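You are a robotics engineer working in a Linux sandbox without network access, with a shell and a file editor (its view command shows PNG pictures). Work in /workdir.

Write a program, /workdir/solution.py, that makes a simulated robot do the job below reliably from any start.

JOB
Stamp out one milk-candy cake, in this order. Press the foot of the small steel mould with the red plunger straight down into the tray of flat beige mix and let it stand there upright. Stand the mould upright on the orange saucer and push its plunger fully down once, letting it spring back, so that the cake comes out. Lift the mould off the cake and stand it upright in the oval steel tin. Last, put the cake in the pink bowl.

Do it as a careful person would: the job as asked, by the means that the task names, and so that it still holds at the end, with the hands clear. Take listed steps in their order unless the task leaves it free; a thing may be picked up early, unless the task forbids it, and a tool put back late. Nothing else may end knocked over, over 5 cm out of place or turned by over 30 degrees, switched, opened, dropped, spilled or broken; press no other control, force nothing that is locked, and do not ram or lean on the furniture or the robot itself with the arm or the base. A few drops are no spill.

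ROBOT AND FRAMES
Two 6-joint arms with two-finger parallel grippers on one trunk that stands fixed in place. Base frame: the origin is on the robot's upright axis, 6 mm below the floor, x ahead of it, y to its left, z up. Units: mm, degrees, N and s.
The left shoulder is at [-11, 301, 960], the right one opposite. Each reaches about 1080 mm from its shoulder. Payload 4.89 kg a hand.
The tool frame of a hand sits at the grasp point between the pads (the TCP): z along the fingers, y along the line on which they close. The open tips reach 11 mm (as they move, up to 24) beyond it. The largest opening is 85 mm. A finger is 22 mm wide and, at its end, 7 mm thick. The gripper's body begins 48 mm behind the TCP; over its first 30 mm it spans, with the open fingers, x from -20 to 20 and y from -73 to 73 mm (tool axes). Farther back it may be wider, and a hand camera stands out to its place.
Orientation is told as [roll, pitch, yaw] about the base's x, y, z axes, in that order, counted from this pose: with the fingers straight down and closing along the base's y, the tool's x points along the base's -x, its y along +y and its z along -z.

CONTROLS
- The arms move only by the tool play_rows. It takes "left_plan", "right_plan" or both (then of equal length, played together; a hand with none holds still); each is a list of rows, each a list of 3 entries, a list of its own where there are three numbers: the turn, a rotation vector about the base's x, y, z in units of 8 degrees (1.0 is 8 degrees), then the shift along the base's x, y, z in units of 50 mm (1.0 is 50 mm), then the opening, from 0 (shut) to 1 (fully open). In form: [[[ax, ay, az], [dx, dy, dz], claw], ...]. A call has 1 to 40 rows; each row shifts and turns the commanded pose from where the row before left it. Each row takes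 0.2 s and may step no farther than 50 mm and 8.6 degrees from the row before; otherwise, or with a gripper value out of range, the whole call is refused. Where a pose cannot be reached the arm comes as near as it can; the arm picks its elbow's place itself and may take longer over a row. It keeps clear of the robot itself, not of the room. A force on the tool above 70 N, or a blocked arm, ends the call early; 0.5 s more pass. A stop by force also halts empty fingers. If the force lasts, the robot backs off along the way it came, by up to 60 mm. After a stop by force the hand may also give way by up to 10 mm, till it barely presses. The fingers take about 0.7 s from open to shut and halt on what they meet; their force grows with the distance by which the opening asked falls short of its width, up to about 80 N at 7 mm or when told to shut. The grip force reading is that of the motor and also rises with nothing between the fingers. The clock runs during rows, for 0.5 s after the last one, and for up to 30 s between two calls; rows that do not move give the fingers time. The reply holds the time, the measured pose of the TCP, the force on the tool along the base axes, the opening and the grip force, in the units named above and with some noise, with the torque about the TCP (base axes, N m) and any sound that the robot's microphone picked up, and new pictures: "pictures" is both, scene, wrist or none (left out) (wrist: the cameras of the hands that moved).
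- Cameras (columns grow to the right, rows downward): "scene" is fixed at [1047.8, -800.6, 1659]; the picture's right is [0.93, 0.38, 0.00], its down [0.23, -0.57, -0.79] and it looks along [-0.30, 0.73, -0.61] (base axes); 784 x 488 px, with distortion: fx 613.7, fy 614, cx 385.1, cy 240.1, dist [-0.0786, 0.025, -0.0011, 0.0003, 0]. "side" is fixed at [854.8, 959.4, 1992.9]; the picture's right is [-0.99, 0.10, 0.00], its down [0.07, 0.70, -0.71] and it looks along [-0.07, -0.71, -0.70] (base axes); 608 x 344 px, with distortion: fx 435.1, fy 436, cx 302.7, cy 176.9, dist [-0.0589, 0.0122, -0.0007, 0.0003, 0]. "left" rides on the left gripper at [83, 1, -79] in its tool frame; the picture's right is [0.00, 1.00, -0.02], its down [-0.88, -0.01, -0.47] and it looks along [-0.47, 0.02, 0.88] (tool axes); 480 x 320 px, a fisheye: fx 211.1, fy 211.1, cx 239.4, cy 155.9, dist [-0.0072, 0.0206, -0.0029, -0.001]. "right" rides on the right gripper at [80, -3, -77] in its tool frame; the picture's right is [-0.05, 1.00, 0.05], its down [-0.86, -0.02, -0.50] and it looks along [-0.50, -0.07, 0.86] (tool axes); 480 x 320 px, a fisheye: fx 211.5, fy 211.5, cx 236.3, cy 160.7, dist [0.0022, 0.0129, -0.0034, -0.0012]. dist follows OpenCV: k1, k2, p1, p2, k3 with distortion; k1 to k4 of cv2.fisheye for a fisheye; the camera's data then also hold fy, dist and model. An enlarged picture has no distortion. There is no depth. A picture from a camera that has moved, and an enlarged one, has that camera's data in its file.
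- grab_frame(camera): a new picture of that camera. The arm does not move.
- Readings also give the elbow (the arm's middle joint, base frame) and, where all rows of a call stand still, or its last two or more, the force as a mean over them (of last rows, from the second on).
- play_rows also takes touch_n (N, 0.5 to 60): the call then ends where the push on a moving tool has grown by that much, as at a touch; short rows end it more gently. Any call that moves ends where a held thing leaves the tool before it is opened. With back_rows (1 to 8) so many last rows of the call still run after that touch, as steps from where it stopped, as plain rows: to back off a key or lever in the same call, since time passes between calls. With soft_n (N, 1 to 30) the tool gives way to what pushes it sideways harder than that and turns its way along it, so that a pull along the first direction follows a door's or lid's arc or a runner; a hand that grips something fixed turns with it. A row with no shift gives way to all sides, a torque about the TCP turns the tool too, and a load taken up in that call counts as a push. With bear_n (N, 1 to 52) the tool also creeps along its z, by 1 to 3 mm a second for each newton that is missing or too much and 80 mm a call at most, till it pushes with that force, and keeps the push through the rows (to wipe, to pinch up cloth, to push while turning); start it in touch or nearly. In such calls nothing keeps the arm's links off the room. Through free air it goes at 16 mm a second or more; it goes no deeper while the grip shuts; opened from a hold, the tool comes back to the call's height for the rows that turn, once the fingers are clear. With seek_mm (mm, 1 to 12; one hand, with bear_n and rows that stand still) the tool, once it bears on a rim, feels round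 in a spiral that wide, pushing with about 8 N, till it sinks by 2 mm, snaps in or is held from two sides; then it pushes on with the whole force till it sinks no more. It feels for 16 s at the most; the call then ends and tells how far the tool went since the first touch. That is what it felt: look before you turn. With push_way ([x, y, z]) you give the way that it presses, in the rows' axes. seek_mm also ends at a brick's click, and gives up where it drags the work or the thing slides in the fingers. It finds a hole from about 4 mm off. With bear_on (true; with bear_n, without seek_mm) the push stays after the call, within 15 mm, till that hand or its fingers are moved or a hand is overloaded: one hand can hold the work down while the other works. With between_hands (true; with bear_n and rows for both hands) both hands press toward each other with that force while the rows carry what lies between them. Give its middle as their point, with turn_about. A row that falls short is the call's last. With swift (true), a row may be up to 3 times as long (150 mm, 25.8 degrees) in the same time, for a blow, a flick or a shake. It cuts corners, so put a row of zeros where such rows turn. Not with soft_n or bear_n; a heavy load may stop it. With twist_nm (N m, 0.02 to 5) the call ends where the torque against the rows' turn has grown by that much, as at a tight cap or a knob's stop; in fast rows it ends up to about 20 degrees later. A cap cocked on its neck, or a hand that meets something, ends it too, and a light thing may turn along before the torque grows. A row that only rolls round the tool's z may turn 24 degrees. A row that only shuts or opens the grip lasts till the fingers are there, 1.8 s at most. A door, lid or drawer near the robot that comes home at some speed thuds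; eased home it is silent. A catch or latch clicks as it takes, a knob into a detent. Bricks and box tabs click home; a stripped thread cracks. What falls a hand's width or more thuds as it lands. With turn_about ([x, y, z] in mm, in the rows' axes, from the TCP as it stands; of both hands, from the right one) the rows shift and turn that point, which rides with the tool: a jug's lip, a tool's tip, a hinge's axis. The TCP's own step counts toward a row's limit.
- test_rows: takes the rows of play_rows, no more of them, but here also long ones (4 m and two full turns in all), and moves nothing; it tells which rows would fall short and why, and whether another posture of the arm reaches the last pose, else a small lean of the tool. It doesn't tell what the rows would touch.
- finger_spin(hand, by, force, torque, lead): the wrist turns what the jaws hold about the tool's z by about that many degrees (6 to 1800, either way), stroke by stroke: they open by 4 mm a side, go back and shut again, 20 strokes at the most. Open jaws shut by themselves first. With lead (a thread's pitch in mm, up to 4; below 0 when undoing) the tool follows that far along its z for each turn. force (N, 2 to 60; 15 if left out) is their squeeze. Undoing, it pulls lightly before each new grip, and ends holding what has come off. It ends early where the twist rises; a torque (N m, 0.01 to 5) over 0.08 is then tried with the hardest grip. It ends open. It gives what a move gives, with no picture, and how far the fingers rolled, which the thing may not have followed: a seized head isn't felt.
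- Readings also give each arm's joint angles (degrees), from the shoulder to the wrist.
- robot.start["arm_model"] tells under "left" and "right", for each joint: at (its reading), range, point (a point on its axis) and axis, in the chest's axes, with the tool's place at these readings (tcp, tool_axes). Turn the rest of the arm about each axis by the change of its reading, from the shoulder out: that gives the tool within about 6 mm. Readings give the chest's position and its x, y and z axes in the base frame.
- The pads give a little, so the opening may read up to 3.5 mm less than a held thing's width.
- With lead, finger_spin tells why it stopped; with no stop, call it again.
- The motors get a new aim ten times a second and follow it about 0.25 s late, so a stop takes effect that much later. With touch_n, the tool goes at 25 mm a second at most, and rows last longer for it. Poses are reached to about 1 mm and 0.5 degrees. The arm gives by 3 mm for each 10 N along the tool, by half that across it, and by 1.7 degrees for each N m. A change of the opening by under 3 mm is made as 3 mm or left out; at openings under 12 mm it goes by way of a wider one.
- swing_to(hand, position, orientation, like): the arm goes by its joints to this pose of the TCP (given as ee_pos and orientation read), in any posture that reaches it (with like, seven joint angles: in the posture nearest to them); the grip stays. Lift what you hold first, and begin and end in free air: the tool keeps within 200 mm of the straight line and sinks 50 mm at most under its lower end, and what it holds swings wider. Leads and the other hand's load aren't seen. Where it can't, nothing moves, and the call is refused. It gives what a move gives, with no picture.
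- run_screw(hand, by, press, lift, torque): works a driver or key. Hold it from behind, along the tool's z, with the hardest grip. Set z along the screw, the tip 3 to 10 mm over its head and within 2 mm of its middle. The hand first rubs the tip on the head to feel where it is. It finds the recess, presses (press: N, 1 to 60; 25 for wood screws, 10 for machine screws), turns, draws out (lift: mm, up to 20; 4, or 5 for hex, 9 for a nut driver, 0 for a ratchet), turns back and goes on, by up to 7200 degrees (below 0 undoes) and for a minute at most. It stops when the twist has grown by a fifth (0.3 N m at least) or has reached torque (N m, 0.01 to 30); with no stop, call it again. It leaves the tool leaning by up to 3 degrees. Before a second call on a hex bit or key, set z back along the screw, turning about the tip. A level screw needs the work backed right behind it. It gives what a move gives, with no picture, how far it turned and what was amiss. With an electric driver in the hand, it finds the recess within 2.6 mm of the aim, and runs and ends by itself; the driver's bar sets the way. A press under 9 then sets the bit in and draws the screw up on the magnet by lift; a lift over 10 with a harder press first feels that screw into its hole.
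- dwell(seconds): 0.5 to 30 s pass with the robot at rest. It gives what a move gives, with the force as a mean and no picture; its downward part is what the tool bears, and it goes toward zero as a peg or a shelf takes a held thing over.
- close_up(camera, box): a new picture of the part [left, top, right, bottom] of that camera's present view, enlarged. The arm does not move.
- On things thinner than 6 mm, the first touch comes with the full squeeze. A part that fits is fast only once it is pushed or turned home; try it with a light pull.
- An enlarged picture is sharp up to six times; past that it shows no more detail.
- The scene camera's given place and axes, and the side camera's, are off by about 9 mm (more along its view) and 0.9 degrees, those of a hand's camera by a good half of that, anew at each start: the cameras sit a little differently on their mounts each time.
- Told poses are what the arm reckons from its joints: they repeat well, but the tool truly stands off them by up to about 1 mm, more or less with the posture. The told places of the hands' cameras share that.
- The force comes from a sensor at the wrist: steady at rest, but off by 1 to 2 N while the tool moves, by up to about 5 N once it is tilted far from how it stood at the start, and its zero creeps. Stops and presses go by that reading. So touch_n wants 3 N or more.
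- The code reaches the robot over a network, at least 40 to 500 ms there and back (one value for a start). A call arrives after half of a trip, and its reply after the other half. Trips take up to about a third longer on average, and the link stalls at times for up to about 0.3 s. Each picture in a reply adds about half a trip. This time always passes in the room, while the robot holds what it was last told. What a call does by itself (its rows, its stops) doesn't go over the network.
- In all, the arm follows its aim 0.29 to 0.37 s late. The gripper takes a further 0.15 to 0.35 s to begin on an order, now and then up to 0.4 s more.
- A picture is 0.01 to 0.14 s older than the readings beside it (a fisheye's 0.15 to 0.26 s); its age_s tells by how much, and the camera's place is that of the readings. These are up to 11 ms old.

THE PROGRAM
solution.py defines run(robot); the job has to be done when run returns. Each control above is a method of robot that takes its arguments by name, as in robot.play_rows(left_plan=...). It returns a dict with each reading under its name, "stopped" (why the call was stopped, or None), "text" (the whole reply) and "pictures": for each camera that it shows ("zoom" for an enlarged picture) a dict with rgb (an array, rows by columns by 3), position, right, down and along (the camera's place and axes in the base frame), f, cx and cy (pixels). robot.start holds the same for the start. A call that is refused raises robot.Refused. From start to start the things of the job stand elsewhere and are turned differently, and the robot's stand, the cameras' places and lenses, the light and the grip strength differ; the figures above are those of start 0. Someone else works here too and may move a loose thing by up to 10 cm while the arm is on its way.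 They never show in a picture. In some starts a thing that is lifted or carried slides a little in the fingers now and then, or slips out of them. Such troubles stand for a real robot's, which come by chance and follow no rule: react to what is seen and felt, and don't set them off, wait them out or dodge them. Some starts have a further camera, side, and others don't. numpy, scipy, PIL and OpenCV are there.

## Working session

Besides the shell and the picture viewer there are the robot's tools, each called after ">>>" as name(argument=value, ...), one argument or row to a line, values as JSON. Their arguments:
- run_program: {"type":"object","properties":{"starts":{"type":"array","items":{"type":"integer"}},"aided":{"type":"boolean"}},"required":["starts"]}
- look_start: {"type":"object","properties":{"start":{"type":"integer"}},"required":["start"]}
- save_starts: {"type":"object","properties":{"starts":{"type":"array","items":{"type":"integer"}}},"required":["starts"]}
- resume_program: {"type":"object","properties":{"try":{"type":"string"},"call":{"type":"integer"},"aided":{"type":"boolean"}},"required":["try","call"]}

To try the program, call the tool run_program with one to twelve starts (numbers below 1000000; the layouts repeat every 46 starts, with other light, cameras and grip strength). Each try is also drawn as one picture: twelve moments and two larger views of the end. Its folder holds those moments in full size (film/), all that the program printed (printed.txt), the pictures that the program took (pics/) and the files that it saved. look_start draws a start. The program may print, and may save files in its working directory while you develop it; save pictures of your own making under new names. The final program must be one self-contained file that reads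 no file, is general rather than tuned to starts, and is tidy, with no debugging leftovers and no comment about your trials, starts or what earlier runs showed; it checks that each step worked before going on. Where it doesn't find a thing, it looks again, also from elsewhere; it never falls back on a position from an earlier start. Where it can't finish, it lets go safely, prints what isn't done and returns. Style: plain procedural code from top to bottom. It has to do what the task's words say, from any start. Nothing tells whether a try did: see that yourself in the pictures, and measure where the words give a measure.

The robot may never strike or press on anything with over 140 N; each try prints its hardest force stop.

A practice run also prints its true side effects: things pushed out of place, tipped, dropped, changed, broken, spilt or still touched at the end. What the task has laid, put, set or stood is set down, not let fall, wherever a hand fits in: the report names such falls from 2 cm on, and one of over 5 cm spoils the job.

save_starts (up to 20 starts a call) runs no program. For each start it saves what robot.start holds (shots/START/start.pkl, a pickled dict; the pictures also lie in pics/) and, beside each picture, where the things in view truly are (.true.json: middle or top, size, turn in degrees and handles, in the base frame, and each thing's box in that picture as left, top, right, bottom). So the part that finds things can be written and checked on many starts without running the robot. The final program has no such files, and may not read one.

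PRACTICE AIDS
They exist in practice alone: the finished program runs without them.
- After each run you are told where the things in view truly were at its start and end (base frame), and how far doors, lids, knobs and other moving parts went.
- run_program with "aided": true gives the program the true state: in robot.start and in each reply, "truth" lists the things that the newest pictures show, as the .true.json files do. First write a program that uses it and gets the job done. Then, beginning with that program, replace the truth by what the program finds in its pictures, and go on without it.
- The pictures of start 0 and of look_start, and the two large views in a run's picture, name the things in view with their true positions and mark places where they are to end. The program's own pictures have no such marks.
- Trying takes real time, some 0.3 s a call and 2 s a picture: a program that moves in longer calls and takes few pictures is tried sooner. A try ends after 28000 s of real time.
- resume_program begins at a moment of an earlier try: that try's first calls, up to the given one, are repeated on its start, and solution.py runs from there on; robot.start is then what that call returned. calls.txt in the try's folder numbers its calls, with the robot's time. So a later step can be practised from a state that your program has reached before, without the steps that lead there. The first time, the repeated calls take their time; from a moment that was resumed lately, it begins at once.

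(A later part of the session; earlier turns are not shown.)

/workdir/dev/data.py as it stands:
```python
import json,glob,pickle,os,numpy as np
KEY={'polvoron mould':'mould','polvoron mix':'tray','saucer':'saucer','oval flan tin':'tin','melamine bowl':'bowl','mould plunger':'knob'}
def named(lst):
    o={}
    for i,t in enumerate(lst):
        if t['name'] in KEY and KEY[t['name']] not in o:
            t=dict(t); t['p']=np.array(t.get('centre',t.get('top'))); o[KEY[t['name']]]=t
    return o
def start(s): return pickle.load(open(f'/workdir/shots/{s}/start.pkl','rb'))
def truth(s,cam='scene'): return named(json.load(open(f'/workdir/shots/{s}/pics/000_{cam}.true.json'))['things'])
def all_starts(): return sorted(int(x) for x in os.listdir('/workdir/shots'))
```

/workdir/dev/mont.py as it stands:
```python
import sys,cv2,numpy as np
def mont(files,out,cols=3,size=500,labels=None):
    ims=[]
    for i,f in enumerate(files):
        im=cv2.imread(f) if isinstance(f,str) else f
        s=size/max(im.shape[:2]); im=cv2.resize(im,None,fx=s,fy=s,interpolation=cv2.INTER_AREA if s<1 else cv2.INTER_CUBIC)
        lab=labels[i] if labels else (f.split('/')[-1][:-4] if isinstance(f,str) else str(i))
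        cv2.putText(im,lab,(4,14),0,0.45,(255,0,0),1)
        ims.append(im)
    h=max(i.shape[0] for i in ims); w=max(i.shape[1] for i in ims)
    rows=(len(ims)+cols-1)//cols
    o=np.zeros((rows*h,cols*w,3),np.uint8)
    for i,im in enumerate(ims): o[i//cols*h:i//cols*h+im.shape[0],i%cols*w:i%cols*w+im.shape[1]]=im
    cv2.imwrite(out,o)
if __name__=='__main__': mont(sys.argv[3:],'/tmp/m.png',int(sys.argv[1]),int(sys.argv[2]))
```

```bash
cd /workdir && cat src/e_find.py src/f_job.py
```

```text
# ---------------------------------------------------------------- finding things

def placed(cam, camera):
    """The picture with its camera's place corrected."""
    if camera in world.camera_error:
        return dict(cam, position=cam['position'] + hand_pose(camera).axes @ world.camera_error[camera])
    return cam


def picture(camera):
    """A new balanced picture. An empty hand first checks its camera's place against its pads."""
    wide = balanced(world.robot.grab_frame(camera=camera)['pictures'][camera])
    if camera in HANDS and camera not in world.camera_error and world.opening[camera] == LOOK_OPENING:
        pads = world.robot.close_up(camera=camera, box=[140, 170, 340, 290])['pictures']['zoom']
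        now = hand_pose(camera)
        error = camera_error(balanced(pads, wide['white']), now.tcp, now.axes, world.reading[camera + '_gripper_width'])
        if error is not None:
            world.camera_error[camera] = error
    return placed(wide, camera)


def enlarged(camera, wide, place, radius):
    """An enlarged picture of the surroundings of a place that the wide picture shows."""
    half = max(20.0, radius * wide['f'] / np.linalg.norm(place - wide['position']))
    size = wide['rgb'].shape[1::-1]
    pixel = np.clip(project(wide, place), 0, size)
    box = [int(value) for value in np.r_[np.maximum(pixel - half, 0), np.minimum(pixel + half, size)]]
    return placed(balanced(world.robot.close_up(camera=camera, box=box)['pictures']['zoom'], wide['white']), camera)


def vessel_under(place):
    """The name of the vessel that has this place within its rim, or None."""
    for name in VESSELS.keys() & world.things.keys():
        thing = world.things[name]
        offset = (place - thing.place) @ np.array([level(thing.yaw), level(thing.yaw + 90)]).T
        if np.linalg.norm(offset / VESSELS[name].axes, np.inf if name == 'tray' else 2) < 0.9 * world.scale:
            return name
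    return None


def floor_under(place):
    """The place on the counter or on a vessel's floor that lies straight below."""
    vessel = vessel_under(place)
    return above_counter(place, VESSELS[vessel].floor * world.scale if vessel else 0.0)


def see_knob(hand, near):
    """The knob's place by its direction and apparent size, and the enlarged picture of it; or None."""
    wide = picture(hand)
    for guess in knob_candidates(wide, near, 170, near[2] - world.counter + KNOB_HEIGHT * world.scale)[:2]:
        close = enlarged(hand, wide, guess, 55)
        found = knob_outline(close, guess)
        if found:
            middle, half_axes = found
            return close['position'] + (middle - close['position']) * KNOB_RADIUS * world.scale / half_axes[1], close
    return None


def see_mould(hand, near):
    """The mould as the hand sees it, if it stands upright with its plunger up."""
    found = see_knob(hand, near)
    if found is None:
        return None
    knob, close = found
    foot = floor_under(knob)
    if abs(knob[2] - foot[2] - KNOB_HEIGHT * world.scale) > 3 + 0.03 * np.linalg.norm(knob - close['position']):
        return None
    foot[:2] = at_height(close, knob, foot[2] + KNOB_HEIGHT * world.scale)[:2]
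    yaw, score = mould_yaw(close, foot)
    return SimpleNamespace(place=foot, yaw=yaw, score=score, knob=knob)


def see_cake(hand, near):
    wide = picture(hand)
    guess = near + UP * CAKE_HEIGHT * world.scale
    close = enlarged(hand, wide, guess, 60)
    return SimpleNamespace(place=near, yaw=world.things['cake'].yaw, score=1.0, size=1.0)


def see_vessel(hand, name, near):
    wide = picture(hand)
    rough = match_vessel(wide, name, near, 130, 2.5)
    return match_vessel(wide, name, rough.place, 6, 1.2) if rough.score > 0.5 else None


def look(hand, name, near):
    """Look for a thing near a place with the hand as it stands. Returns whether it was seen."""
    if name == 'mould':
        thing = see_mould(hand, near)
    elif name == 'cake':
        thing = see_cake(hand, near)
    else:
        thing = see_vessel(hand, name, near)
    if thing:
        world.things[name] = thing
    return thing is not None


def overviews():
    """Wide pictures of the counter: from the fixed cameras, then from a hand at several places."""
    for hand in set(HANDS) - world.parked - {world.holder}:
        park(hand)
    for camera in ('scene', 'side'):
        if camera in world.robot.start['pictures']:
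            yield picture(camera)
    for bearing in (0, 30, 60, -30, -60):
        view = viewpoint(above_counter(720 * level(bearing), 0.0), SURVEY_Z)
        if view:
            travel(view)
            yield picture(view.hand)


def rough_places(name):
    """Places where a thing may be: where it was last seen, then what the overviews show."""
    if name in world.things:
        yield world.things[name].place
    middle = np.array([700.0, 0.0, world.counter])
    for cam in overviews():
        if name == 'mould':
            yield from map(floor_under, knob_candidates(cam, middle, 1400, KNOB_HEIGHT * world.scale)[:2])
        elif name == 'cake':
            pass
        else:
            match = match_vessel(cam, name, *((middle, 1200) if name == 'bowl' else (world.things['bowl'].place, 800)), 3.0)
            if match.score > 0.5:
                yield match.place


def find(name):
    """Find a thing wherever it is, looking at each likely place from two sides."""
    for place in rough_places(name):
        view = None
        for _ in range(2):
            view = viewpoint(place, SURVEY_Z, view)
            if view:
                travel(view)
                if look(view.hand, name, place):
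                    return
    raise Stuck(f'the {name} is not to be seen where and as it should be')


def unmoved(hand, name, tolerance):
    """Look at a thing again. Returns whether it is seen within tolerance of where it was."""
    before = world.things[name].place
    if look(hand, name, before):
        return apart(world.things[name].place, before) < tolerance
    rise(hand)
    find(name)
    return False


def rise(hand):
    """Lift the hand to the height at which it travels."""
    now = hand_pose(hand)
    lack = world.counter + TRAVEL_HEIGHT - now.tcp[2]
    if lack > 3:
        glide(moved(now, UP * lack) if world.holder == hand else drawn_back(now, -lack / now.axes[2, 2]), 15.0)


def gauge_counter_roughly():
    """Get the counter's height from the bowl's apparent size: both go with the scale of the workplace."""
    for cam in overviews():
        bowl = match_vessel(cam, 'bowl', np.array([700.0, 0.0, 0.0]), 1200, 3.0, np.arange(0.76, 1.3, 0.02))
        if bowl.score > 0.55:
            rim = above_counter(bowl.place, VESSELS['bowl'].rim * world.scale)
            scale_per_depth = bowl.size * world.scale / (cam['position'][2] - rim[2])
            rim_height = COUNTER_HEIGHT + VESSELS['bowl'].rim
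            world.scale = scale_per_depth * cam['position'][2] / (1 + scale_per_depth * rim_height)
            world.counter = COUNTER_HEIGHT * world.scale
            bowl.place = above_counter(at_height(cam, rim, rim_height * world.scale), 0.0)
            world.things['bowl'] = bowl
            return
    raise Stuck('the bowl is not to be seen')


def gauge_counter():
    """Measure the scale and the counter's height on the knob, seen from two places."""
    for place in rough_places('mould'):
        view = viewpoint(place + UP * KNOB_HEIGHT * world.scale, SURVEY_Z)
        sights = []
        for aside in (-70, 70, 0) if view else ():
            travel(moved(view, aside * view.axes[:, 1]))
            found = see_knob(view.hand, place)
            if found:
                sights.append((found[1]['position'], found[0] - found[1]['position']))
            if len(sights) == 2:
                (first, first_line), (second, second_line) = sights
                stretch = np.linalg.lstsq(np.array([first_line, -second_line]).T, second - first, rcond=None)[0]
                knob = first + stretch[0] * first_line
                if np.abs(stretch - 1).max() < 0.15 and np.linalg.norm(second + stretch[1] * second_line - knob) < 2:
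                    world.scale *= stretch.mean()
                    world.counter = knob[2] - KNOB_HEIGHT * world.scale
                    if look(view.hand, 'mould', above_counter(knob, 0.0)):
                        return
                sights.pop(0)
    raise Stuck('the mould is not to be seen')


def survey():
    """Find the counter and everything that the job needs."""
    for hand in HANDS:
        world.opening[hand] = LOOK_OPENING
        park(hand)
    gauge_counter_roughly()
    for name in ('saucer', 'tray', 'tin'):
        place = next(rough_places(name), None)
        if place is None:
            raise Stuck(f'the {name} is not to be seen')
        world.things[name] = SimpleNamespace(place=place, yaw=0.0)
    vessels, world.things = world.things, {}
    gauge_counter()
    for name in sorted(vessels, key=lambda name: vessels[name].place[1] * -np.sign(world.things['mould'].place[1])):
        world.things[name] = vessels[name]
        find(name)


# ---------------------------------------------------------------- the job

def required(plan, what):
    if plan is None:
        raise Stuck(f'no arm can {what}')
    return plan


def let_go(hand, opening):
    grip(hand, opening)
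    world.holder = None


def approach_station(grasp):
    """The pose at travel height from which the fingers come straight to the stem."""
    return drawn_back(grasp, (grasp.tcp[2] - world.counter - TRAVEL_HEIGHT) / grasp.axes[2, 2])


def pick_mould(vessel):
    """Take the mould by its stem, with the hand that best brings it to the vessel, and lift it."""
    for _ in range(TRIES):
        grasp = required(plan_mould_grasp(vessel), 'take hold of the mould')
        yaw = world.things['mould'].yaw
        travel(approach_station(grasp))
        if not unmoved(grasp.hand, 'mould', 4) or abs(wrap(world.things['mould'].yaw - yaw, 180)) > 5:
            continue
        world.opening[grasp.hand] = STEM_OPENING
        glide(drawn_back(stem_pose(grasp, world.things['mould'].place), 65), 25.0)
        if unmoved(grasp.hand, 'mould', 5):
            break
        rise(grasp.hand)
    else:
        raise Stuck('the mould does not stay in one place')
    grasp = stem_pose(grasp, world.things['mould'].place)
    glide(grasp, touch_n=6)
    width, _ = grip(grasp.hand, 0.0)
    if abs(width / (STEM_WIDTH * world.scale) - 1) > 0.25:
        raise Mishap(f'the fingers closed to {width:.0f} mm, not on the stem')
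    world.holder, world.held = grasp.hand, 'mould'
    world.knob_in_hand = knob_in_hand(grasp.hand)
    glide(moved(grasp, UP * 30), 5.0)
    rise(grasp.hand)
    return grasp.hand


def knob_in_hand(hand):
    """Where the held mould's knob is, in tool axes."""
    now = hand_pose(hand)
    guess = drawn_back(now, -STEM_CROSSING).tcp + UP * ((KNOB_HEIGHT - FOOT_HEIGHT) * world.scale - 17.5)
    cam = picture(hand)
    found = knob_outline(cam, guess)
    if found is None or world.reading[hand + '_gripper_width'] < 5:
        raise Mishap('the mould is not in the fingers')
    middle, half_axes = found
    return (cam['position'] + (middle - cam['position']) * KNOB_RADIUS * world.scale / half_axes[1] - now.tcp) @ now.axes


def bare_spot(hand):
    """A free place on the counter that both arms reach."""
    things = [(world.things[name].place, extent(name)[0]) for name in VESSELS]
    corners = np.concatenate([place + outline((50, 50), 0, count=12)[0] for place, _ in things])
    hull = cv2.convexHull(corners[:, :2].astype(np.float32))
    middle = above_counter(corners.mean(0), 0.0)
    options = []
    for x, y in product(range(-400, 401, 10), repeat=2):
        spot = middle + (x, y, 0)
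        farther = max(apart(spot, base) for base in world.base.values())
        room = min(apart(spot, place) - radius for place, radius in things)
        if farther < 1000 and room > 45 and cv2.pointPolygonTest(hull, tuple(spot[:2]), True) > 30:
            options.append((max(0, farther - 850) / 100 + max(0, 80 - room) / 30, spot))
    for _ in range(3):
        view = required(viewpoint(required(cheapest(options), 'hand the mould over'), SURVEY_Z), 'look at the counter')
        travel(view)
        cam = picture(hand)
        options = [(cost + clutter(cam, spot), spot) for cost, spot in options]
        spot = cheapest(options)
        if spot is not None and clutter(cam, spot) < 1:
            return spot
    raise Stuck('there is no free place to hand the mould over')


def set_mould(hand, vessel, force):
    """Stand the held mould on the vessel, or on the counter if only the other arm reaches the vessel."""
    for _ in range(TRIES):
        now = hand_pose(hand)
        tilt = 5.0 * round(now.tilt / 5)
        foot = world.things[vessel].place if vessel else bare_spot(hand)
        goal = cheapest(settings(hand, tilt, posture(now).swing, foot, vessel))
        if goal is None and vessel:
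            vessel, force = None, 4
            continue
        travel(station(required(goal, 'set the mould down'), foot, world.counter + TRAVEL_HEIGHT))
        if vessel is None or unmoved(hand, vessel, 6):
            break
    else:
        raise Stuck(f'the {vessel} does not stay in one place')
    goal = stem_pose(goal, world.things[vessel].place if vessel else foot)
    glide(moved(goal, UP * 70), 20.0)
    if vessel: keep = world.things[vessel]; look(hand, vessel, foot); world.things[vessel] = keep
    slide = goal.axes @ (knob_in_hand(hand) - world.knob_in_hand)
    print('slide', slide.round(1))
    glide(moved(goal, UP * (8 - slide[2])), touch_n=5)
    if not feel_down(hand, 25, force):
        raise Mishap('the mould met nothing to stand on')
    print('touch at', (hand_pose(hand).tcp - goal.tcp).round(1), world.reading[hand + '_force'])
    if vessel == 'tray':
        press(hand)
    let_go(hand, STEM_OPENING)
    world.things['mould'].place = floor_under(drawn_back(goal, -STEM_CROSSING).tcp)
    glide(drawn_back(goal, 15), 5.0)
    rise(hand)
    unmoved(hand, 'mould', 10)


def recover(mishap):
    """Get the hands clear after a step went wrong."""
    print('Trying again, because', mishap)
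    for hand in set(HANDS) - world.parked:
        let_go(hand, max(STEM_OPENING, world.opening[hand]))
        rise(hand)


def stand_mould(vessel, force):
    """Press the mould straight down on the vessel's floor, and leave it standing there upright."""
    for _ in range(TRIES):
        try:
            set_mould(pick_mould(vessel), vessel, force)
            if vessel_under(world.things['mould'].place) == vessel:
                return
        except Mishap as mishap:
            recover(mishap)
            find('mould')
    raise Stuck(f'the mould does not come to stand on the {vessel}')


def push_plunger():
    """Push the plunger down to its stop once, with the shut fingers, and see that it springs back."""
    for _ in range(TRIES):
        push = required(plan_push(), 'push the plunger')
        view = moved(drawn_back(push, 70), -UP * 20)
        travel(view)
        if unmoved(push.hand, 'mould', 2):
            break
    grip(push.hand, 0.0)
    glide(moved(push, UP * 10), 15.0)
    stroke = PLUNGER_TRAVEL * world.scale
    stopped = feel_down(push.hand, stroke + 30, 20)
    depth = push.tcp[2] - hand_pose(push.hand).tcp[2]
    print('plunger', stopped, round(depth, 1), round(stroke, 1), world.reading[push.hand + '_force'], 'click' in world.reading['text'])
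    press(push.hand)
    glide(moved(push, UP * 12), 4.0)
    world.opening[push.hand] = STEM_OPENING
    glide(view, 15.0)
    unmoved(push.hand, 'mould', 5)
    if not stopped or depth < stroke - 3:
        raise Stuck('the plunger did not go down to its stop')
    mould = world.things['mould']
    world.things['cake'] = SimpleNamespace(place=mould.place.copy(), yaw=mould.yaw, size=1.0)


def pinch(hand, width):
    """Close on the cake in small steps until the fingers just hold it. Returns its width."""
    asked = width + 1.0
    while asked > width - 6:
        reading, force = grip(hand, asked)
        print('pinch', round(width, 1), round(asked, 1), reading, force)
        if force > 2.0 and reading > asked + 0.6:
            return reading
        asked = reading - 1.2 if force > 0.8 else asked - 0.8
        grip(hand, reading + 7)
    raise Mishap('the fingers did not meet the cake')


def pick_cake():
    for _ in range(TRIES):
        grasp = required(plan_cake_grasp(), 'bring the cake to the bowl')
        width = cake_width(grasp.heading)
        world.opening[grasp.hand] = LOOK_OPENING
        travel(station(grasp, world.things['cake'].place, world.counter + TRAVEL_HEIGHT))
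        if unmoved(grasp.hand, 'cake', 2):
            break
    world.opening[grasp.hand] = width + 12
    glide(moved(grasp, UP * 30), 25.0)
    look(grasp.hand, 'cake', world.things['cake'].place)
    glide(moved(grasp, UP * 4), touch_n=5)
    touched = feel_down(grasp.hand, 12, 3)
    print('floor', touched, (hand_pose(grasp.hand).tcp - grasp.tcp).round(1), world.reading[grasp.hand + '_force'])
    glide(moved(grasp, UP * (hand_pose(grasp.hand).tcp[2] + 3.0 - grasp.tcp[2])))
    width = pinch(grasp.hand, width)
    world.holder, world.held = grasp.hand, 'cake'
    glide(moved(grasp, UP * 25), 5.0)
    rise(grasp.hand)
    return grasp, width


def set_cake(grasp, width):
    hand = grasp.hand
    for _ in range(TRIES):
        side = posture(hand_pose(hand)).swing < 180
        options = [option for option in releases(hand, grasp.tilt, width) if (posture(option[1]).swing < 180) == side]
        goal = required(cheapest(options), 'reach into the bowl')
        before = world.things['bowl'].place
        travel(station(goal, before, world.counter + TRAVEL_HEIGHT))
        if unmoved(hand, 'bowl', 2):
            break
    goal = moved(goal, world.things['bowl'].place - before)
    print('release', hand, grasp.tilt, goal.tilt, (goal.tcp + goal.axes @ cake_in_hand(grasp.tilt, width) - world.things['bowl'].place - UP * CAKE_HEIGHT * world.scale / 2).round(1))
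    glide(moved(goal, UP * (world.counter + 110 - goal.tcp[2])), 20.0)
    look(hand, 'bowl', before)
    glide(goal, 4.0, touch_n=4)
    picture(hand)
    let_go(hand, width + 8)
    glide(moved(goal, UP * (world.counter + 110 - goal.tcp[2])), 10.0)
    world.opening[hand] = LOOK_OPENING
    travel(station(goal, before, world.counter + TRAVEL_HEIGHT))
    look(hand, 'cake', before)


def put_cake_in_bowl():
    set_cake(*pick_cake())


def run(robot):
    start = robot.start
    world.robot, world.reading = robot, start
    world.base = {hand: np.add(start['chest position'], start['arm_model'][hand]['point'][0]) for hand in HANDS}
    world.opening = {hand: FULL_OPENING for hand in HANDS}
    world.gripper = gripper_points(STEM_OPENING)
    world.parked, world.camera_error, world.things = set(), {}, {}
    world.holder = world.held = None
    world.scale = 0.95
    world.counter = COUNTER_HEIGHT * world.scale
    survey()
    stand_mould('tray', 10)
    stand_mould('saucer', 4)
    push_plunger()
    stand_mould('tin', 4)
    put_cake_in_bowl()
    for hand in set(HANDS) - world.parked:
        park(hand)
```

```bash
cd /workdir; cat dev/wrap.py dev/rec.py dev/sub.py dev/brief.sh; ls dev runs | head -120
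```

```text
# ================= development wrapper
import pickle as _pk, traceback as _tb, time as _time
np.set_printoptions(suppress=True, linewidth=200, precision=1)
_KEY = {'polvoron mould': 'mould', 'tray of polvoron mix': 'tray', 'oval flan tin': 'tin', 'melamine bowl': 'bowl', 'mould plunger': 'knob', 'saucer': 'saucer', 'polvoron cake': 'cake'}
_D = SimpleNamespace(calls=0, truth={}, looks=[], pics=[], t=0.0)
def _truth(r):
    seen = set()
    for t in r.get('truth') or []:
        n = _KEY.get(t['name'])
        if n is None or n in seen: continue
        t = dict(t, p=np.array(t.get('centre', t.get('top')), float)); old = _D.truth.get(n)
        if n == 'saucer' and old is not None and (apart(old['p'], t['p']) > 110 or abs(old['size'][0] - t['size'][0]) > 3): continue
        seen.add(n)
        if old is not None and n not in ('knob',) and not (n == 'mould' and (world.holder or old.get('held'))) and (np.linalg.norm(old['p'] - t['p']) > 2.5 or abs(old.get('tilt', 0) - t.get('tilt', 0)) > 2):
            print(f'  !! {n} moved {old["p"]} -> {t["p"]} tilt {t.get("tilt")} calls {old["call"]}..{_D.calls}')
        t['call'] = _D.calls; t['held'] = bool(world.holder) if hasattr(world, 'holder') else False
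        _D.truth[n] = t
class _Robot:
    def __init__(self, robot): self._r = robot; self.start = robot.start; self.Refused = robot.Refused
    def __getattr__(self, name):
        def call(**kw):
            r = getattr(self._r, name)(**kw); _D.calls += 1; _D.t = r.get('time', _D.t)
            if r.get('pictures'): _truth(r); _D.pics.append(_D.calls)
            if name == 'play_rows':
                h = 'left' if 'left_plan' in kw else 'right'
                _D.log.write(f"{_D.calls} t{_D.t} {h} n{len(kw[h + '_plan'])} {r[h + '_ee_pos']} {r[h + '_orientation']} F{r[h + '_force']} w{r[h + '_gripper_width']} gf{r[h + '_gripper_force']} q{r[h + '_joint angles']} {r['stopped']} {[l for l in r['text'].splitlines() if 'sound' in l or 'short' in l or 'heard' in l]}\n")
            return r
        return call
def _traced(fn):
    def inner(*a, **k):
        print(f'[{_D.calls} t{_D.t:.0f}] {fn.__name__}', *[x for x in a if isinstance(x, (str, int))])
        return fn(*a, **k)
    return inner
for _n in ('pick_mould', 'set_mould', 'push_plunger', 'pick_cake', 'set_cake', 'find', 'bare_spot'):
    if _n in globals(): globals()[_n] = _traced(globals()[_n])
_look = look
def look(hand, name, near):
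    n0 = len(_D.pics); ok = _look(hand, name, near); t = world.things.get(name); T = _D.truth.get(name); now = hand_pose(hand)
    o = f'   {_D.calls} look {hand[0]} {name} {ok} sw{posture(now).swing:.0f} t{now.tilt:.0f} h{now.tcp[2] - world.counter:.0f}'
    if ok:
        o += f' {t.place} yaw {t.yaw:.0f} sc {t.score:.2f} sz {getattr(t, "size", 0):.3f} d {apart(t.place, near):.1f}'
        if hasattr(t, 'knob'): o += f' kz {t.knob[2] - t.place[2] - KNOB_HEIGHT * world.scale:.1f}'
        if T is not None: o += f' | err {(t.place - T["p"])[:2]} {t.place[2] - T["foot_top_z"][0]:.1f} yaw {wrap(t.yaw - T["yaw"], 180):.0f} tilt {T["tilt"]}'
    print(o)
    _D.looks.append(dict(hand=hand, name=name, near=near, ok=ok, pics=_D.pics[n0:], truth=dict(_D.truth), counter=world.counter, scale=world.scale,
                         things={k: SimpleNamespace(**vars(v)) for k, v in world.things.items()}, pose=now, error=world.camera_error.get(hand), holder=world.holder))
    return ok
_run = run
def run(robot):
    _D.log = open('moves.txt', 'w'); _truth(robot.start)
    try:
        _run(_Robot(robot))
    except Exception:
        print(_tb.format_exc())
    print('END calls', _D.calls, 'pics', len(_D.pics), 't', _D.t, 'scale %.3f counter %.1f' % (world.scale, world.counter), world.camera_error, 'cpu %.0f' % _time.process_time())
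    _D.log.close(); _pk.dump(_D.looks, open('looks.pkl', 'wb'))
    print(' ' * 3000)
import sys,time; sys.path.insert(0,'/workdir/dev')
from data import *
from mont import mont
exec(''.join(open(f).read() for f in sorted(glob.glob('/workdir/src/*.py'))))
np.set_printoptions(suppress=True,linewidth=200,precision=1)
def loadpic(run,call):
    calls=[int(l.split()[0]) for l in open(run+'/calls.txt') if 'close_up' in l or 'grab_frame' in l]
    f=sorted((x for x in glob.glob(f'{run}/pics/*.png') if '/000_' not in x),key=lambda x:int(x.split('/')[-1].split('_')[0]))[calls.index(call)][:-4]
    c=json.load(open(f+'.json')); c={k:(np.array(v) if isinstance(v,list) else v) for k,v in c.items()}
    c['rgb']=cv2.imread(f+'.png')[:,:,::-1].copy(); c['zoom']='zoom' in f; return c
def looks(pat,name):
    """yields (tag, record, wide, last zoom or None) and sets world"""
    for run in sorted(sum((glob.glob(f'/workdir/runs/{p}') for p in pat.split(',')),[])):
        if not os.path.exists(run+'/looks.pkl'): continue
        for L in pickle.load(open(run+'/looks.pkl','rb')):
            if L['name'] not in name.split(','): continue
            try: P=[loadpic(run,c) for c in L['pics']]
            except IndexError: continue
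            world.base={'left':np.array([60,420,960.]),'right':np.array([60,-420,960.])}
            world.counter,world.scale,world.things=L['counter'],L['scale'],dict(L['things'])
            w=balanced(P[0]); P=[w]+[balanced(p,w['white']) for p in P[1:]]
            if L['error'] is not None: P=[dict(p,position=p['position']+L['pose'].axes@L['error']) for p in P]
            yield f"{run.split('/')[-1].replace('start','')}:{L['pics'][0]}",L,P[0],(P[-1] if len(P)>1 else None)
def show(im,g=170): return np.ascontiguousarray(np.clip(im*g,0,255).astype(np.uint8)[:,:,::-1])
def sub(f,a,b):
    f='/workdir/src/'+f+'.py'; s=open(f).read(); assert s.count(a)==1,(f,a,s.count(a)); open(f,'w').write(s.replace(a,b))
def fn(f,name,new):
    import re
    f='/workdir/src/'+f+'.py'; s=open(f).read(); i=s.index('def '+name+'('); m=re.search(r'\n\n\n(?=def |# ---)',s[i:]); j=i+m.end() if m else len(s)
    new=new.strip('\n'); s=s[:i]+(new+'\n\n\n' if new else '')+s[j:]; open(f,'w').write(s.rstrip('\n')+'\n')
#!/bin/sh
# brief.sh RUN [starts]: only the notable lines
r=$1; shift
for d in ${@:-$(ls -d /workdir/runs/${r}_* | sed 's/.*start//' | sort -n)}; do echo "== $d"; grep -v '^ *$' /workdir/runs/${r}_start$d/printed.txt | grep -E '!!|False|Trying|Stuck|Mishap|Error|Not done|END|plunger |floor|release' | grep -v 'raise ' | cut -c1-170 | awk '/look.*False/{n++; if(n>2)next} {print} END{if(n>2)print "   failed looks:",n}'; done
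dev:
base.py
brief.sh
cal1.py
data.py
e1.py
e2.py
e3.py
e4.py
e5.py
e6.py
e7.py
mont.py
ov.py
rec.py
sub.py
t1.py
t2.py
t3.py
t4.py
t5.py
wrap.py

runs:
003_start0
004_start24
005_start24
006_start24
007_start24
008_start1
008_start29
008_start7
009_start0
009_start23
009_start24
010_start0
011_start1
011_start17
011_start2
011_start23
011_start25
011_start3
011_start4
011_start5
011_start6
011_start7
012_start4
```

View /workdir/start0/pics/000_scene.png

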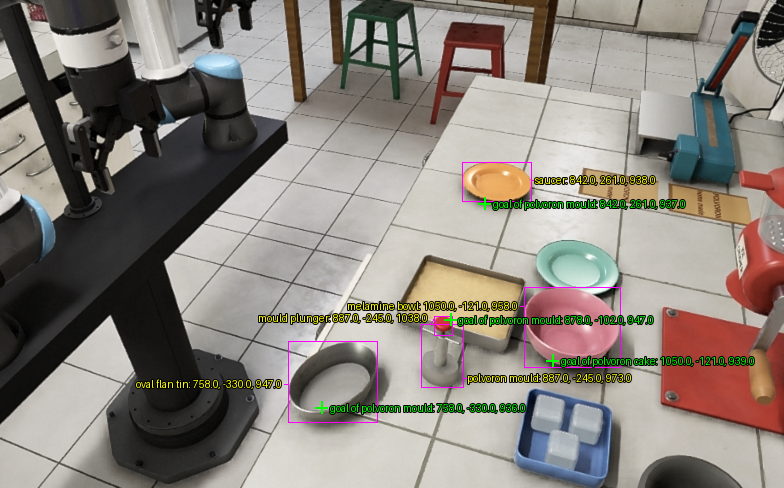

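```bash
cd /workdir && cat dev/t1.py dev/data.py dev/mont.py; cat runs/011_start2/printed.txt | grep -v '^ *$' | cut -c1-190; cat runs/012_start4/printed.txt | grep -v '^ *$' | head -50
```

```text
import sys,time; sys.path.insert(0,'/workdir/dev')
from data import *
exec(open('/workdir/src/a_head.py').read()+open('/workdir/src/b_see.py').read())
camn=sys.argv[1]
world.base={'left':np.array([60,420,960.]),'right':np.array([60,-420,960.])}
for s in (map(int,sys.argv[2:]) if sys.argv[2:] else all_starts()):
    t0=time.time(); world.things={}
    d=start(s); T=truth(s); cam=balanced(d['pictures'][camn])
    world.counter=880.; world.scale=880/927
    mid=np.array([750,0,880.])
    b=match_vessel(cam,'bowl',mid,1100,3.0,list(np.arange(0.76,1.3,0.02)))
    drop=cam['position'][2]-b.place[2]; ratio=b.size*world.scale/drop
    world.scale=ratio*cam['position'][2]/(1+ratio*(927+59)); world.counter=927*world.scale
    b.place=at_height(cam,b.place,world.counter+59*world.scale); world.things['bowl']=b
    o=f"{s:2d} dz {world.counter-T['mould']['foot_top_z'][0]:4.0f} bowl {b.score:.2f} {apart(b.place,T['bowl']['p']):3.0f}"
    F=world.things
    for n,near,w in (('tray',b.place,500),('saucer',b.place,700),('tin',None,700)):
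        f=F[n]=match_vessel(cam,n,F['tray'].place if near is None else near,w,3.0)
        c2=dict(cam,rgb=cam['rgb'].copy()); u=project(cam,f.place+outline((110,110),0)[0]).astype(np.int32); cv2.fillPoly(c2['rgb'],[u],(1,1,1))
        g=match_vessel(c2,n,F['tray'].place if near is None else near,w,3.0)
        o+=f" | {n} {f.score:.2f} ({g.score:.2f}) {apart(f.place,T[n]['p']):3.0f}"
    ks=knob_candidates(cam,F['tray'].place,650,109.5*world.scale)
    o+=' | knob '+' '.join(f"{apart(p,T['knob']['p']):.0f}" for p in ks[:3])
    print(o,f'{time.time()-t0:.0f}s',flush=True)
import json,glob,pickle,os,numpy as np
KEY={'polvoron mould':'mould','polvoron mix':'tray','saucer':'saucer','oval flan tin':'tin','melamine bowl':'bowl','mould plunger':'knob'}
def named(lst):
    o={}
    for i,t in enumerate(lst):
        if t['name'] in KEY and KEY[t['name']] not in o:
            t=dict(t); t['p']=np.array(t.get('centre',t.get('top'))); o[KEY[t['name']]]=t
    return o
def start(s): return pickle.load(open(f'/workdir/shots/{s}/start.pkl','rb'))
def truth(s,cam='scene'): return named(json.load(open(f'/workdir/shots/{s}/pics/000_{cam}.true.json'))['things'])
def all_starts(): return sorted(int(x) for x in os.listdir('/workdir/shots'))
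import sys,cv2,numpy as np
def mont(files,out,cols=3,size=500,labels=None):
    ims=[]
    for i,f in enumerate(files):
        im=cv2.imread(f) if isinstance(f,str) else f
        s=size/max(im.shape[:2]); im=cv2.resize(im,None,fx=s,fy=s,interpolation=cv2.INTER_AREA if s<1 else cv2.INTER_CUBIC)
        lab=labels[i] if labels else (f.split('/')[-1][:-4] if isinstance(f,str) else str(i))
        cv2.putText(im,lab,(4,14),0,0.45,(255,0,0),1)
        ims.append(im)
    h=max(i.shape[0] for i in ims); w=max(i.shape[1] for i in ims)
    rows=(len(ims)+cols-1)//cols
    o=np.zeros((rows*h,cols*w,3),np.uint8)
    for i,im in enumerate(ims): o[i//cols*h:i//cols*h+im.shape[0],i%cols*w:i%cols*w+im.shape[1]]=im
    cv2.imwrite(out,o)
if __name__=='__main__': mont(sys.argv[3:],'/tmp/m.png',int(sys.argv[1]),int(sys.argv[2]))
   18 look r mould True sw326 t45 h336 [673.9 -45.7 944.1] yaw 53 sc 0.33 sz 0.000 d 1.3 kz 0.1 | err [-0.1 -1.7] -0.9 yaw -1 tilt 0
[18 t40] find tin
   20 look r tin True sw325 t25 h336 [ 795.7 -232.1  948.2] yaw 42 sc 0.83 sz 0.980 d 17.4 | err [-0.3 -2.1] 3.2 yaw 2 tilt 0
[20 t45] find bowl
   22 look r bowl True sw334 t45 h336 [990.5  -4.7 950.3] yaw 0 sc 0.72 sz 1.000 d 18.7 | err [-0.5 -0.7] 5.3 yaw 10 tilt 0
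[22 t50] find tray
   24 look r tray True sw333 t45 h336 [813.    0.8 963.1] yaw 174 sc 0.78 sz 1.000 d 21.3 | err [-1.  -0.2] 18.1 yaw 0 tilt 0
[24 t52] find saucer
   30 look l saucer True sw29 t25 h336 [791.3 451.6 949.8] yaw 0 sc 0.76 sz 0.900 d 25.0 | err [ 0.3 -1.4] 4.8 yaw 22 tilt 0
[30 t75] pick_mould tray
   35 look r mould True sw279 t45 h170 [674.  -45.9 944.1] yaw 54 sc 0.56 sz 0.000 d 0.2 kz 1.7 | err [-0.  -1.9] -0.9 yaw 0 tilt 0
   38 look r mould True sw284 t45 h104 [674.  -45.7 944.1] yaw 53 sc 0.65 sz 0.000 d 0.2 kz 1.3 | err [ 0.  -1.7] -0.9 yaw -1 tilt 0
[43 t114] set_mould right tray 10
   45 look r tray True sw323 t45 h170 [801.8   0.8 963.1] yaw 174 sc 0.64 sz 1.000 d 11.2 | err [-12.2  -0.2] 18.1 yaw 0 tilt 0
   47 look r tray True sw322 t45 h170 [798.    0.8 963.1] yaw 174 sc 0.62 sz 1.000 d 3.8 | err [-16.   -0.2] 18.1 yaw 0 tilt 0
   49 look r tray False sw328 t45 h147
slide [-0.2 -0.  -0.4]
touch at [-0.2 -0.5  0.7] [2.9, -1.2, 1.2]
   58 look r mould True sw323 t45 h170 [797.5  -0.5 963.1] yaw 86 sc 0.69 sz 0.000 d 1.3 kz 1.9 | err [ 0.5 -2.5] -1.9 yaw 0 tilt 0
[58 t143] pick_mould saucer
   65 look l mould True sw24 t45 h170 [797.4   0.7 963.1] yaw 87 sc 0.68 sz 0.000 d 1.2 kz -0.5 | err [ 0.4 -1.3] -1.9 yaw 1 tilt 0
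   68 look l mould True sw23 t45 h123 [798.1   1.3 963.1] yaw 85 sc 0.61 sz 0.000 d 0.9 kz -0.4 | err [ 1.1 -0.7] -1.9 yaw -1 tilt 0
[73 t184] set_mould left saucer 4
   75 look l saucer True sw25 t45 h170 [791.4 452.8 949.8] yaw 0 sc 0.63 sz 0.900 d 1.2 | err [ 0.4 -0.2] 4.8 yaw 22 tilt 0
   77 look l saucer False sw20 t45 h134
slide [-0.3  0.4  0.2]
touch at [-0.2  0.2 -0.5] [0.1, -0.4, 1.5]
   85 look l mould True sw25 t45 h170 [791.3 451.5 949.8] yaw 119 sc 0.69 sz 0.000 d 1.3 kz -2.0 | err [ 0.3 -1.5] -1.2 yaw 1 tilt 0
[85 t208] push_plunger
   88 look l mould True sw29 t45 h176 [792.  452.3 949.8] yaw 119 sc 0.53 sz 0.000 d 1.0 kz -1.2 | err [ 1.  -0.7] -1.2 yaw 1 tilt 0
plunger True 12.2 13.0 [-1.0, -0.5, 3.9] True
   97 look l mould True sw29 t45 h175 [791.8 452.1 949.8] yaw 119 sc 0.53 sz 0.000 d 0.3 kz -1.0 | err [0.8 0.1] -1.2 yaw 1 tilt 0
[97 t234] pick_mould tin
   100 look l mould True sw26 t45 h170 [791.6 451.4 949.8] yaw 119 sc 0.69 sz 0.000 d 0.7 kz -1.7 | err [ 0.6 -0.6] -1.2 yaw 1 tilt 0
   103 look l mould True sw23 t45 h110 [791.4 451.8 949.8] yaw 120 sc 0.63 sz 0.000 d 0.4 kz -1.3 | err [ 0.4 -0.2] -1.2 yaw 2 tilt 0
[108 t255] set_mould left tin 4
   111 look l tin True sw23 t45 h170 [ 796.9 -231.   948.2] yaw 42 sc 0.81 sz 0.980 d 1.6 | err [ 0.9 -1. ] 3.2 yaw 2 tilt 0
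   113 look l tin False sw20 t45 h132
slide [-0.4 -0.3  1. ]
touch at [ 0.4 -0.2  0.2] [-0.2, -1.0, 1.1]
   121 look l mould True sw24 t45 h170 [ 797.3 -232.9  948.2] yaw 75 sc 0.51 sz 0.000 d 1.9 kz -1.3 | err [-0.7 -0.9] -1.8 yaw 4 tilt 0
[121 t284] pick_cake
   128 look l cake True sw290 t35 h170 [791.8 452.1 949.8] yaw 119 sc 1.00 sz 1.000 d 0.0
   131 look l cake True sw298 t35 h61 [791.8 452.1 949.8] yaw 119 sc 1.00 sz 1.000 d 0.0
floor True [ 0.2  0.1 -0.8] [0.3, -1.2, 0.7]
pinch 36.7 37.7 37.6 0.1
pinch 36.7 36.9 36.3 0.0
pinch 36.7 36.1 36.3 0.1
pinch 36.7 35.3 36.3 2.9
[143 t341] set_cake
   145 look l bowl True sw344 t35 h169 [991.8  -4.7 950.3] yaw 0 sc 0.69 sz 0.980 d 1.3 | err [ 0.8 -0.7] 5.3 yaw 10 tilt 0
release left 35.0 35.0 [10.5 -5.8  5. ]
   147 look l bowl False sw346 t35 h110
   155 look l cake True sw344 t35 h170 [990.5  -4.7 950.3] yaw 119 sc 1.00 sz 1.000 d 0.0
END calls 156 pics 61 t 372.7 scale 1.024 counter 944.1 {'right': array([ 0.1, -1.8, -3.8]), 'left': array([2.2, 0.8, 8.9])} cpu 28
{'name': 'mould plunger', 'centre': [674.0, 447.0, 1023.0], 'handles': [[674.0, 447.0, 1027.0]], 'moves': 'slides', 'axis': [0.0, 0.0, -1.0], 'now': 9.3, 'shut_open': [0.0, 13.0]} {'name': 'polvoron mould', 'centre': [674.0, 447.0, 968.0], 'size': [59.0, 43.0, 90.0], 'yaw': -32.0, 'tilt': 0, 'foot_top_z': [922.0, 1013.0]}
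[666.9, 440.5, 1050.3] [1.7, 0.4, 9.3] [0.21, -0.05, 0.14] 9.7 None
[666.7, 440.8, 1049.1] [1.8, 0.2, 10.9] [0.17, -0.01, 0.14] 11.0 None
[667.0, 440.9, 1047.7] [1.8, -1.0, 12.2] [0.11, 0.01, 0.13] 12.3 None
[667.3, 440.5, 1047.3] [-0.4, 1.1, 14.4] [0.13, 0.04, 0.11] 12.7 None
[667.1, 440.7, 1047.2] [1.0, -0.4, 16.6] [0.14, 0.01, 0.14] 12.7 None
[667.0, 440.7, 1047.1] [1.7, -0.3, 18.8] [0.18, -0.03, 0.15] 12.7 None
[667.0, 440.7, 1047.0] [1.4, -0.4, 22.5] [0.19, -0.05, 0.14] 12.7 None
[666.9, 440.7, 1047.0] [1.2, -0.2, 24.3] [0.22, -0.08, 0.13] 12.7 None
[667.2, 440.6, 1046.9] [-0.7, 0.1, 28.3] [0.28, -0.05, 0.16] 12.7 None
[667.0, 440.5, 1046.8] [0.8, 0.1, 30.7] [0.27, -0.12, 0.13] 12.7 None
[666.8, 440.4, 1046.7] [1.5, 0.3, 34.5] [0.32, -0.16, 0.15] 12.7 None
[667.1, 440.2, 1046.7] [-0.5, 0.8, 36.6] [0.33, -0.14, 0.13] 12.7 None
[666.6, 440.0, 1046.7] [1.5, 0.5, 38.6] [0.35, -0.16, 0.18] 12.7 None
[666.4, 439.8, 1046.6] [1.9, 0.9, 42.4] [0.35, -0.21, 0.15] 12.7 None
```

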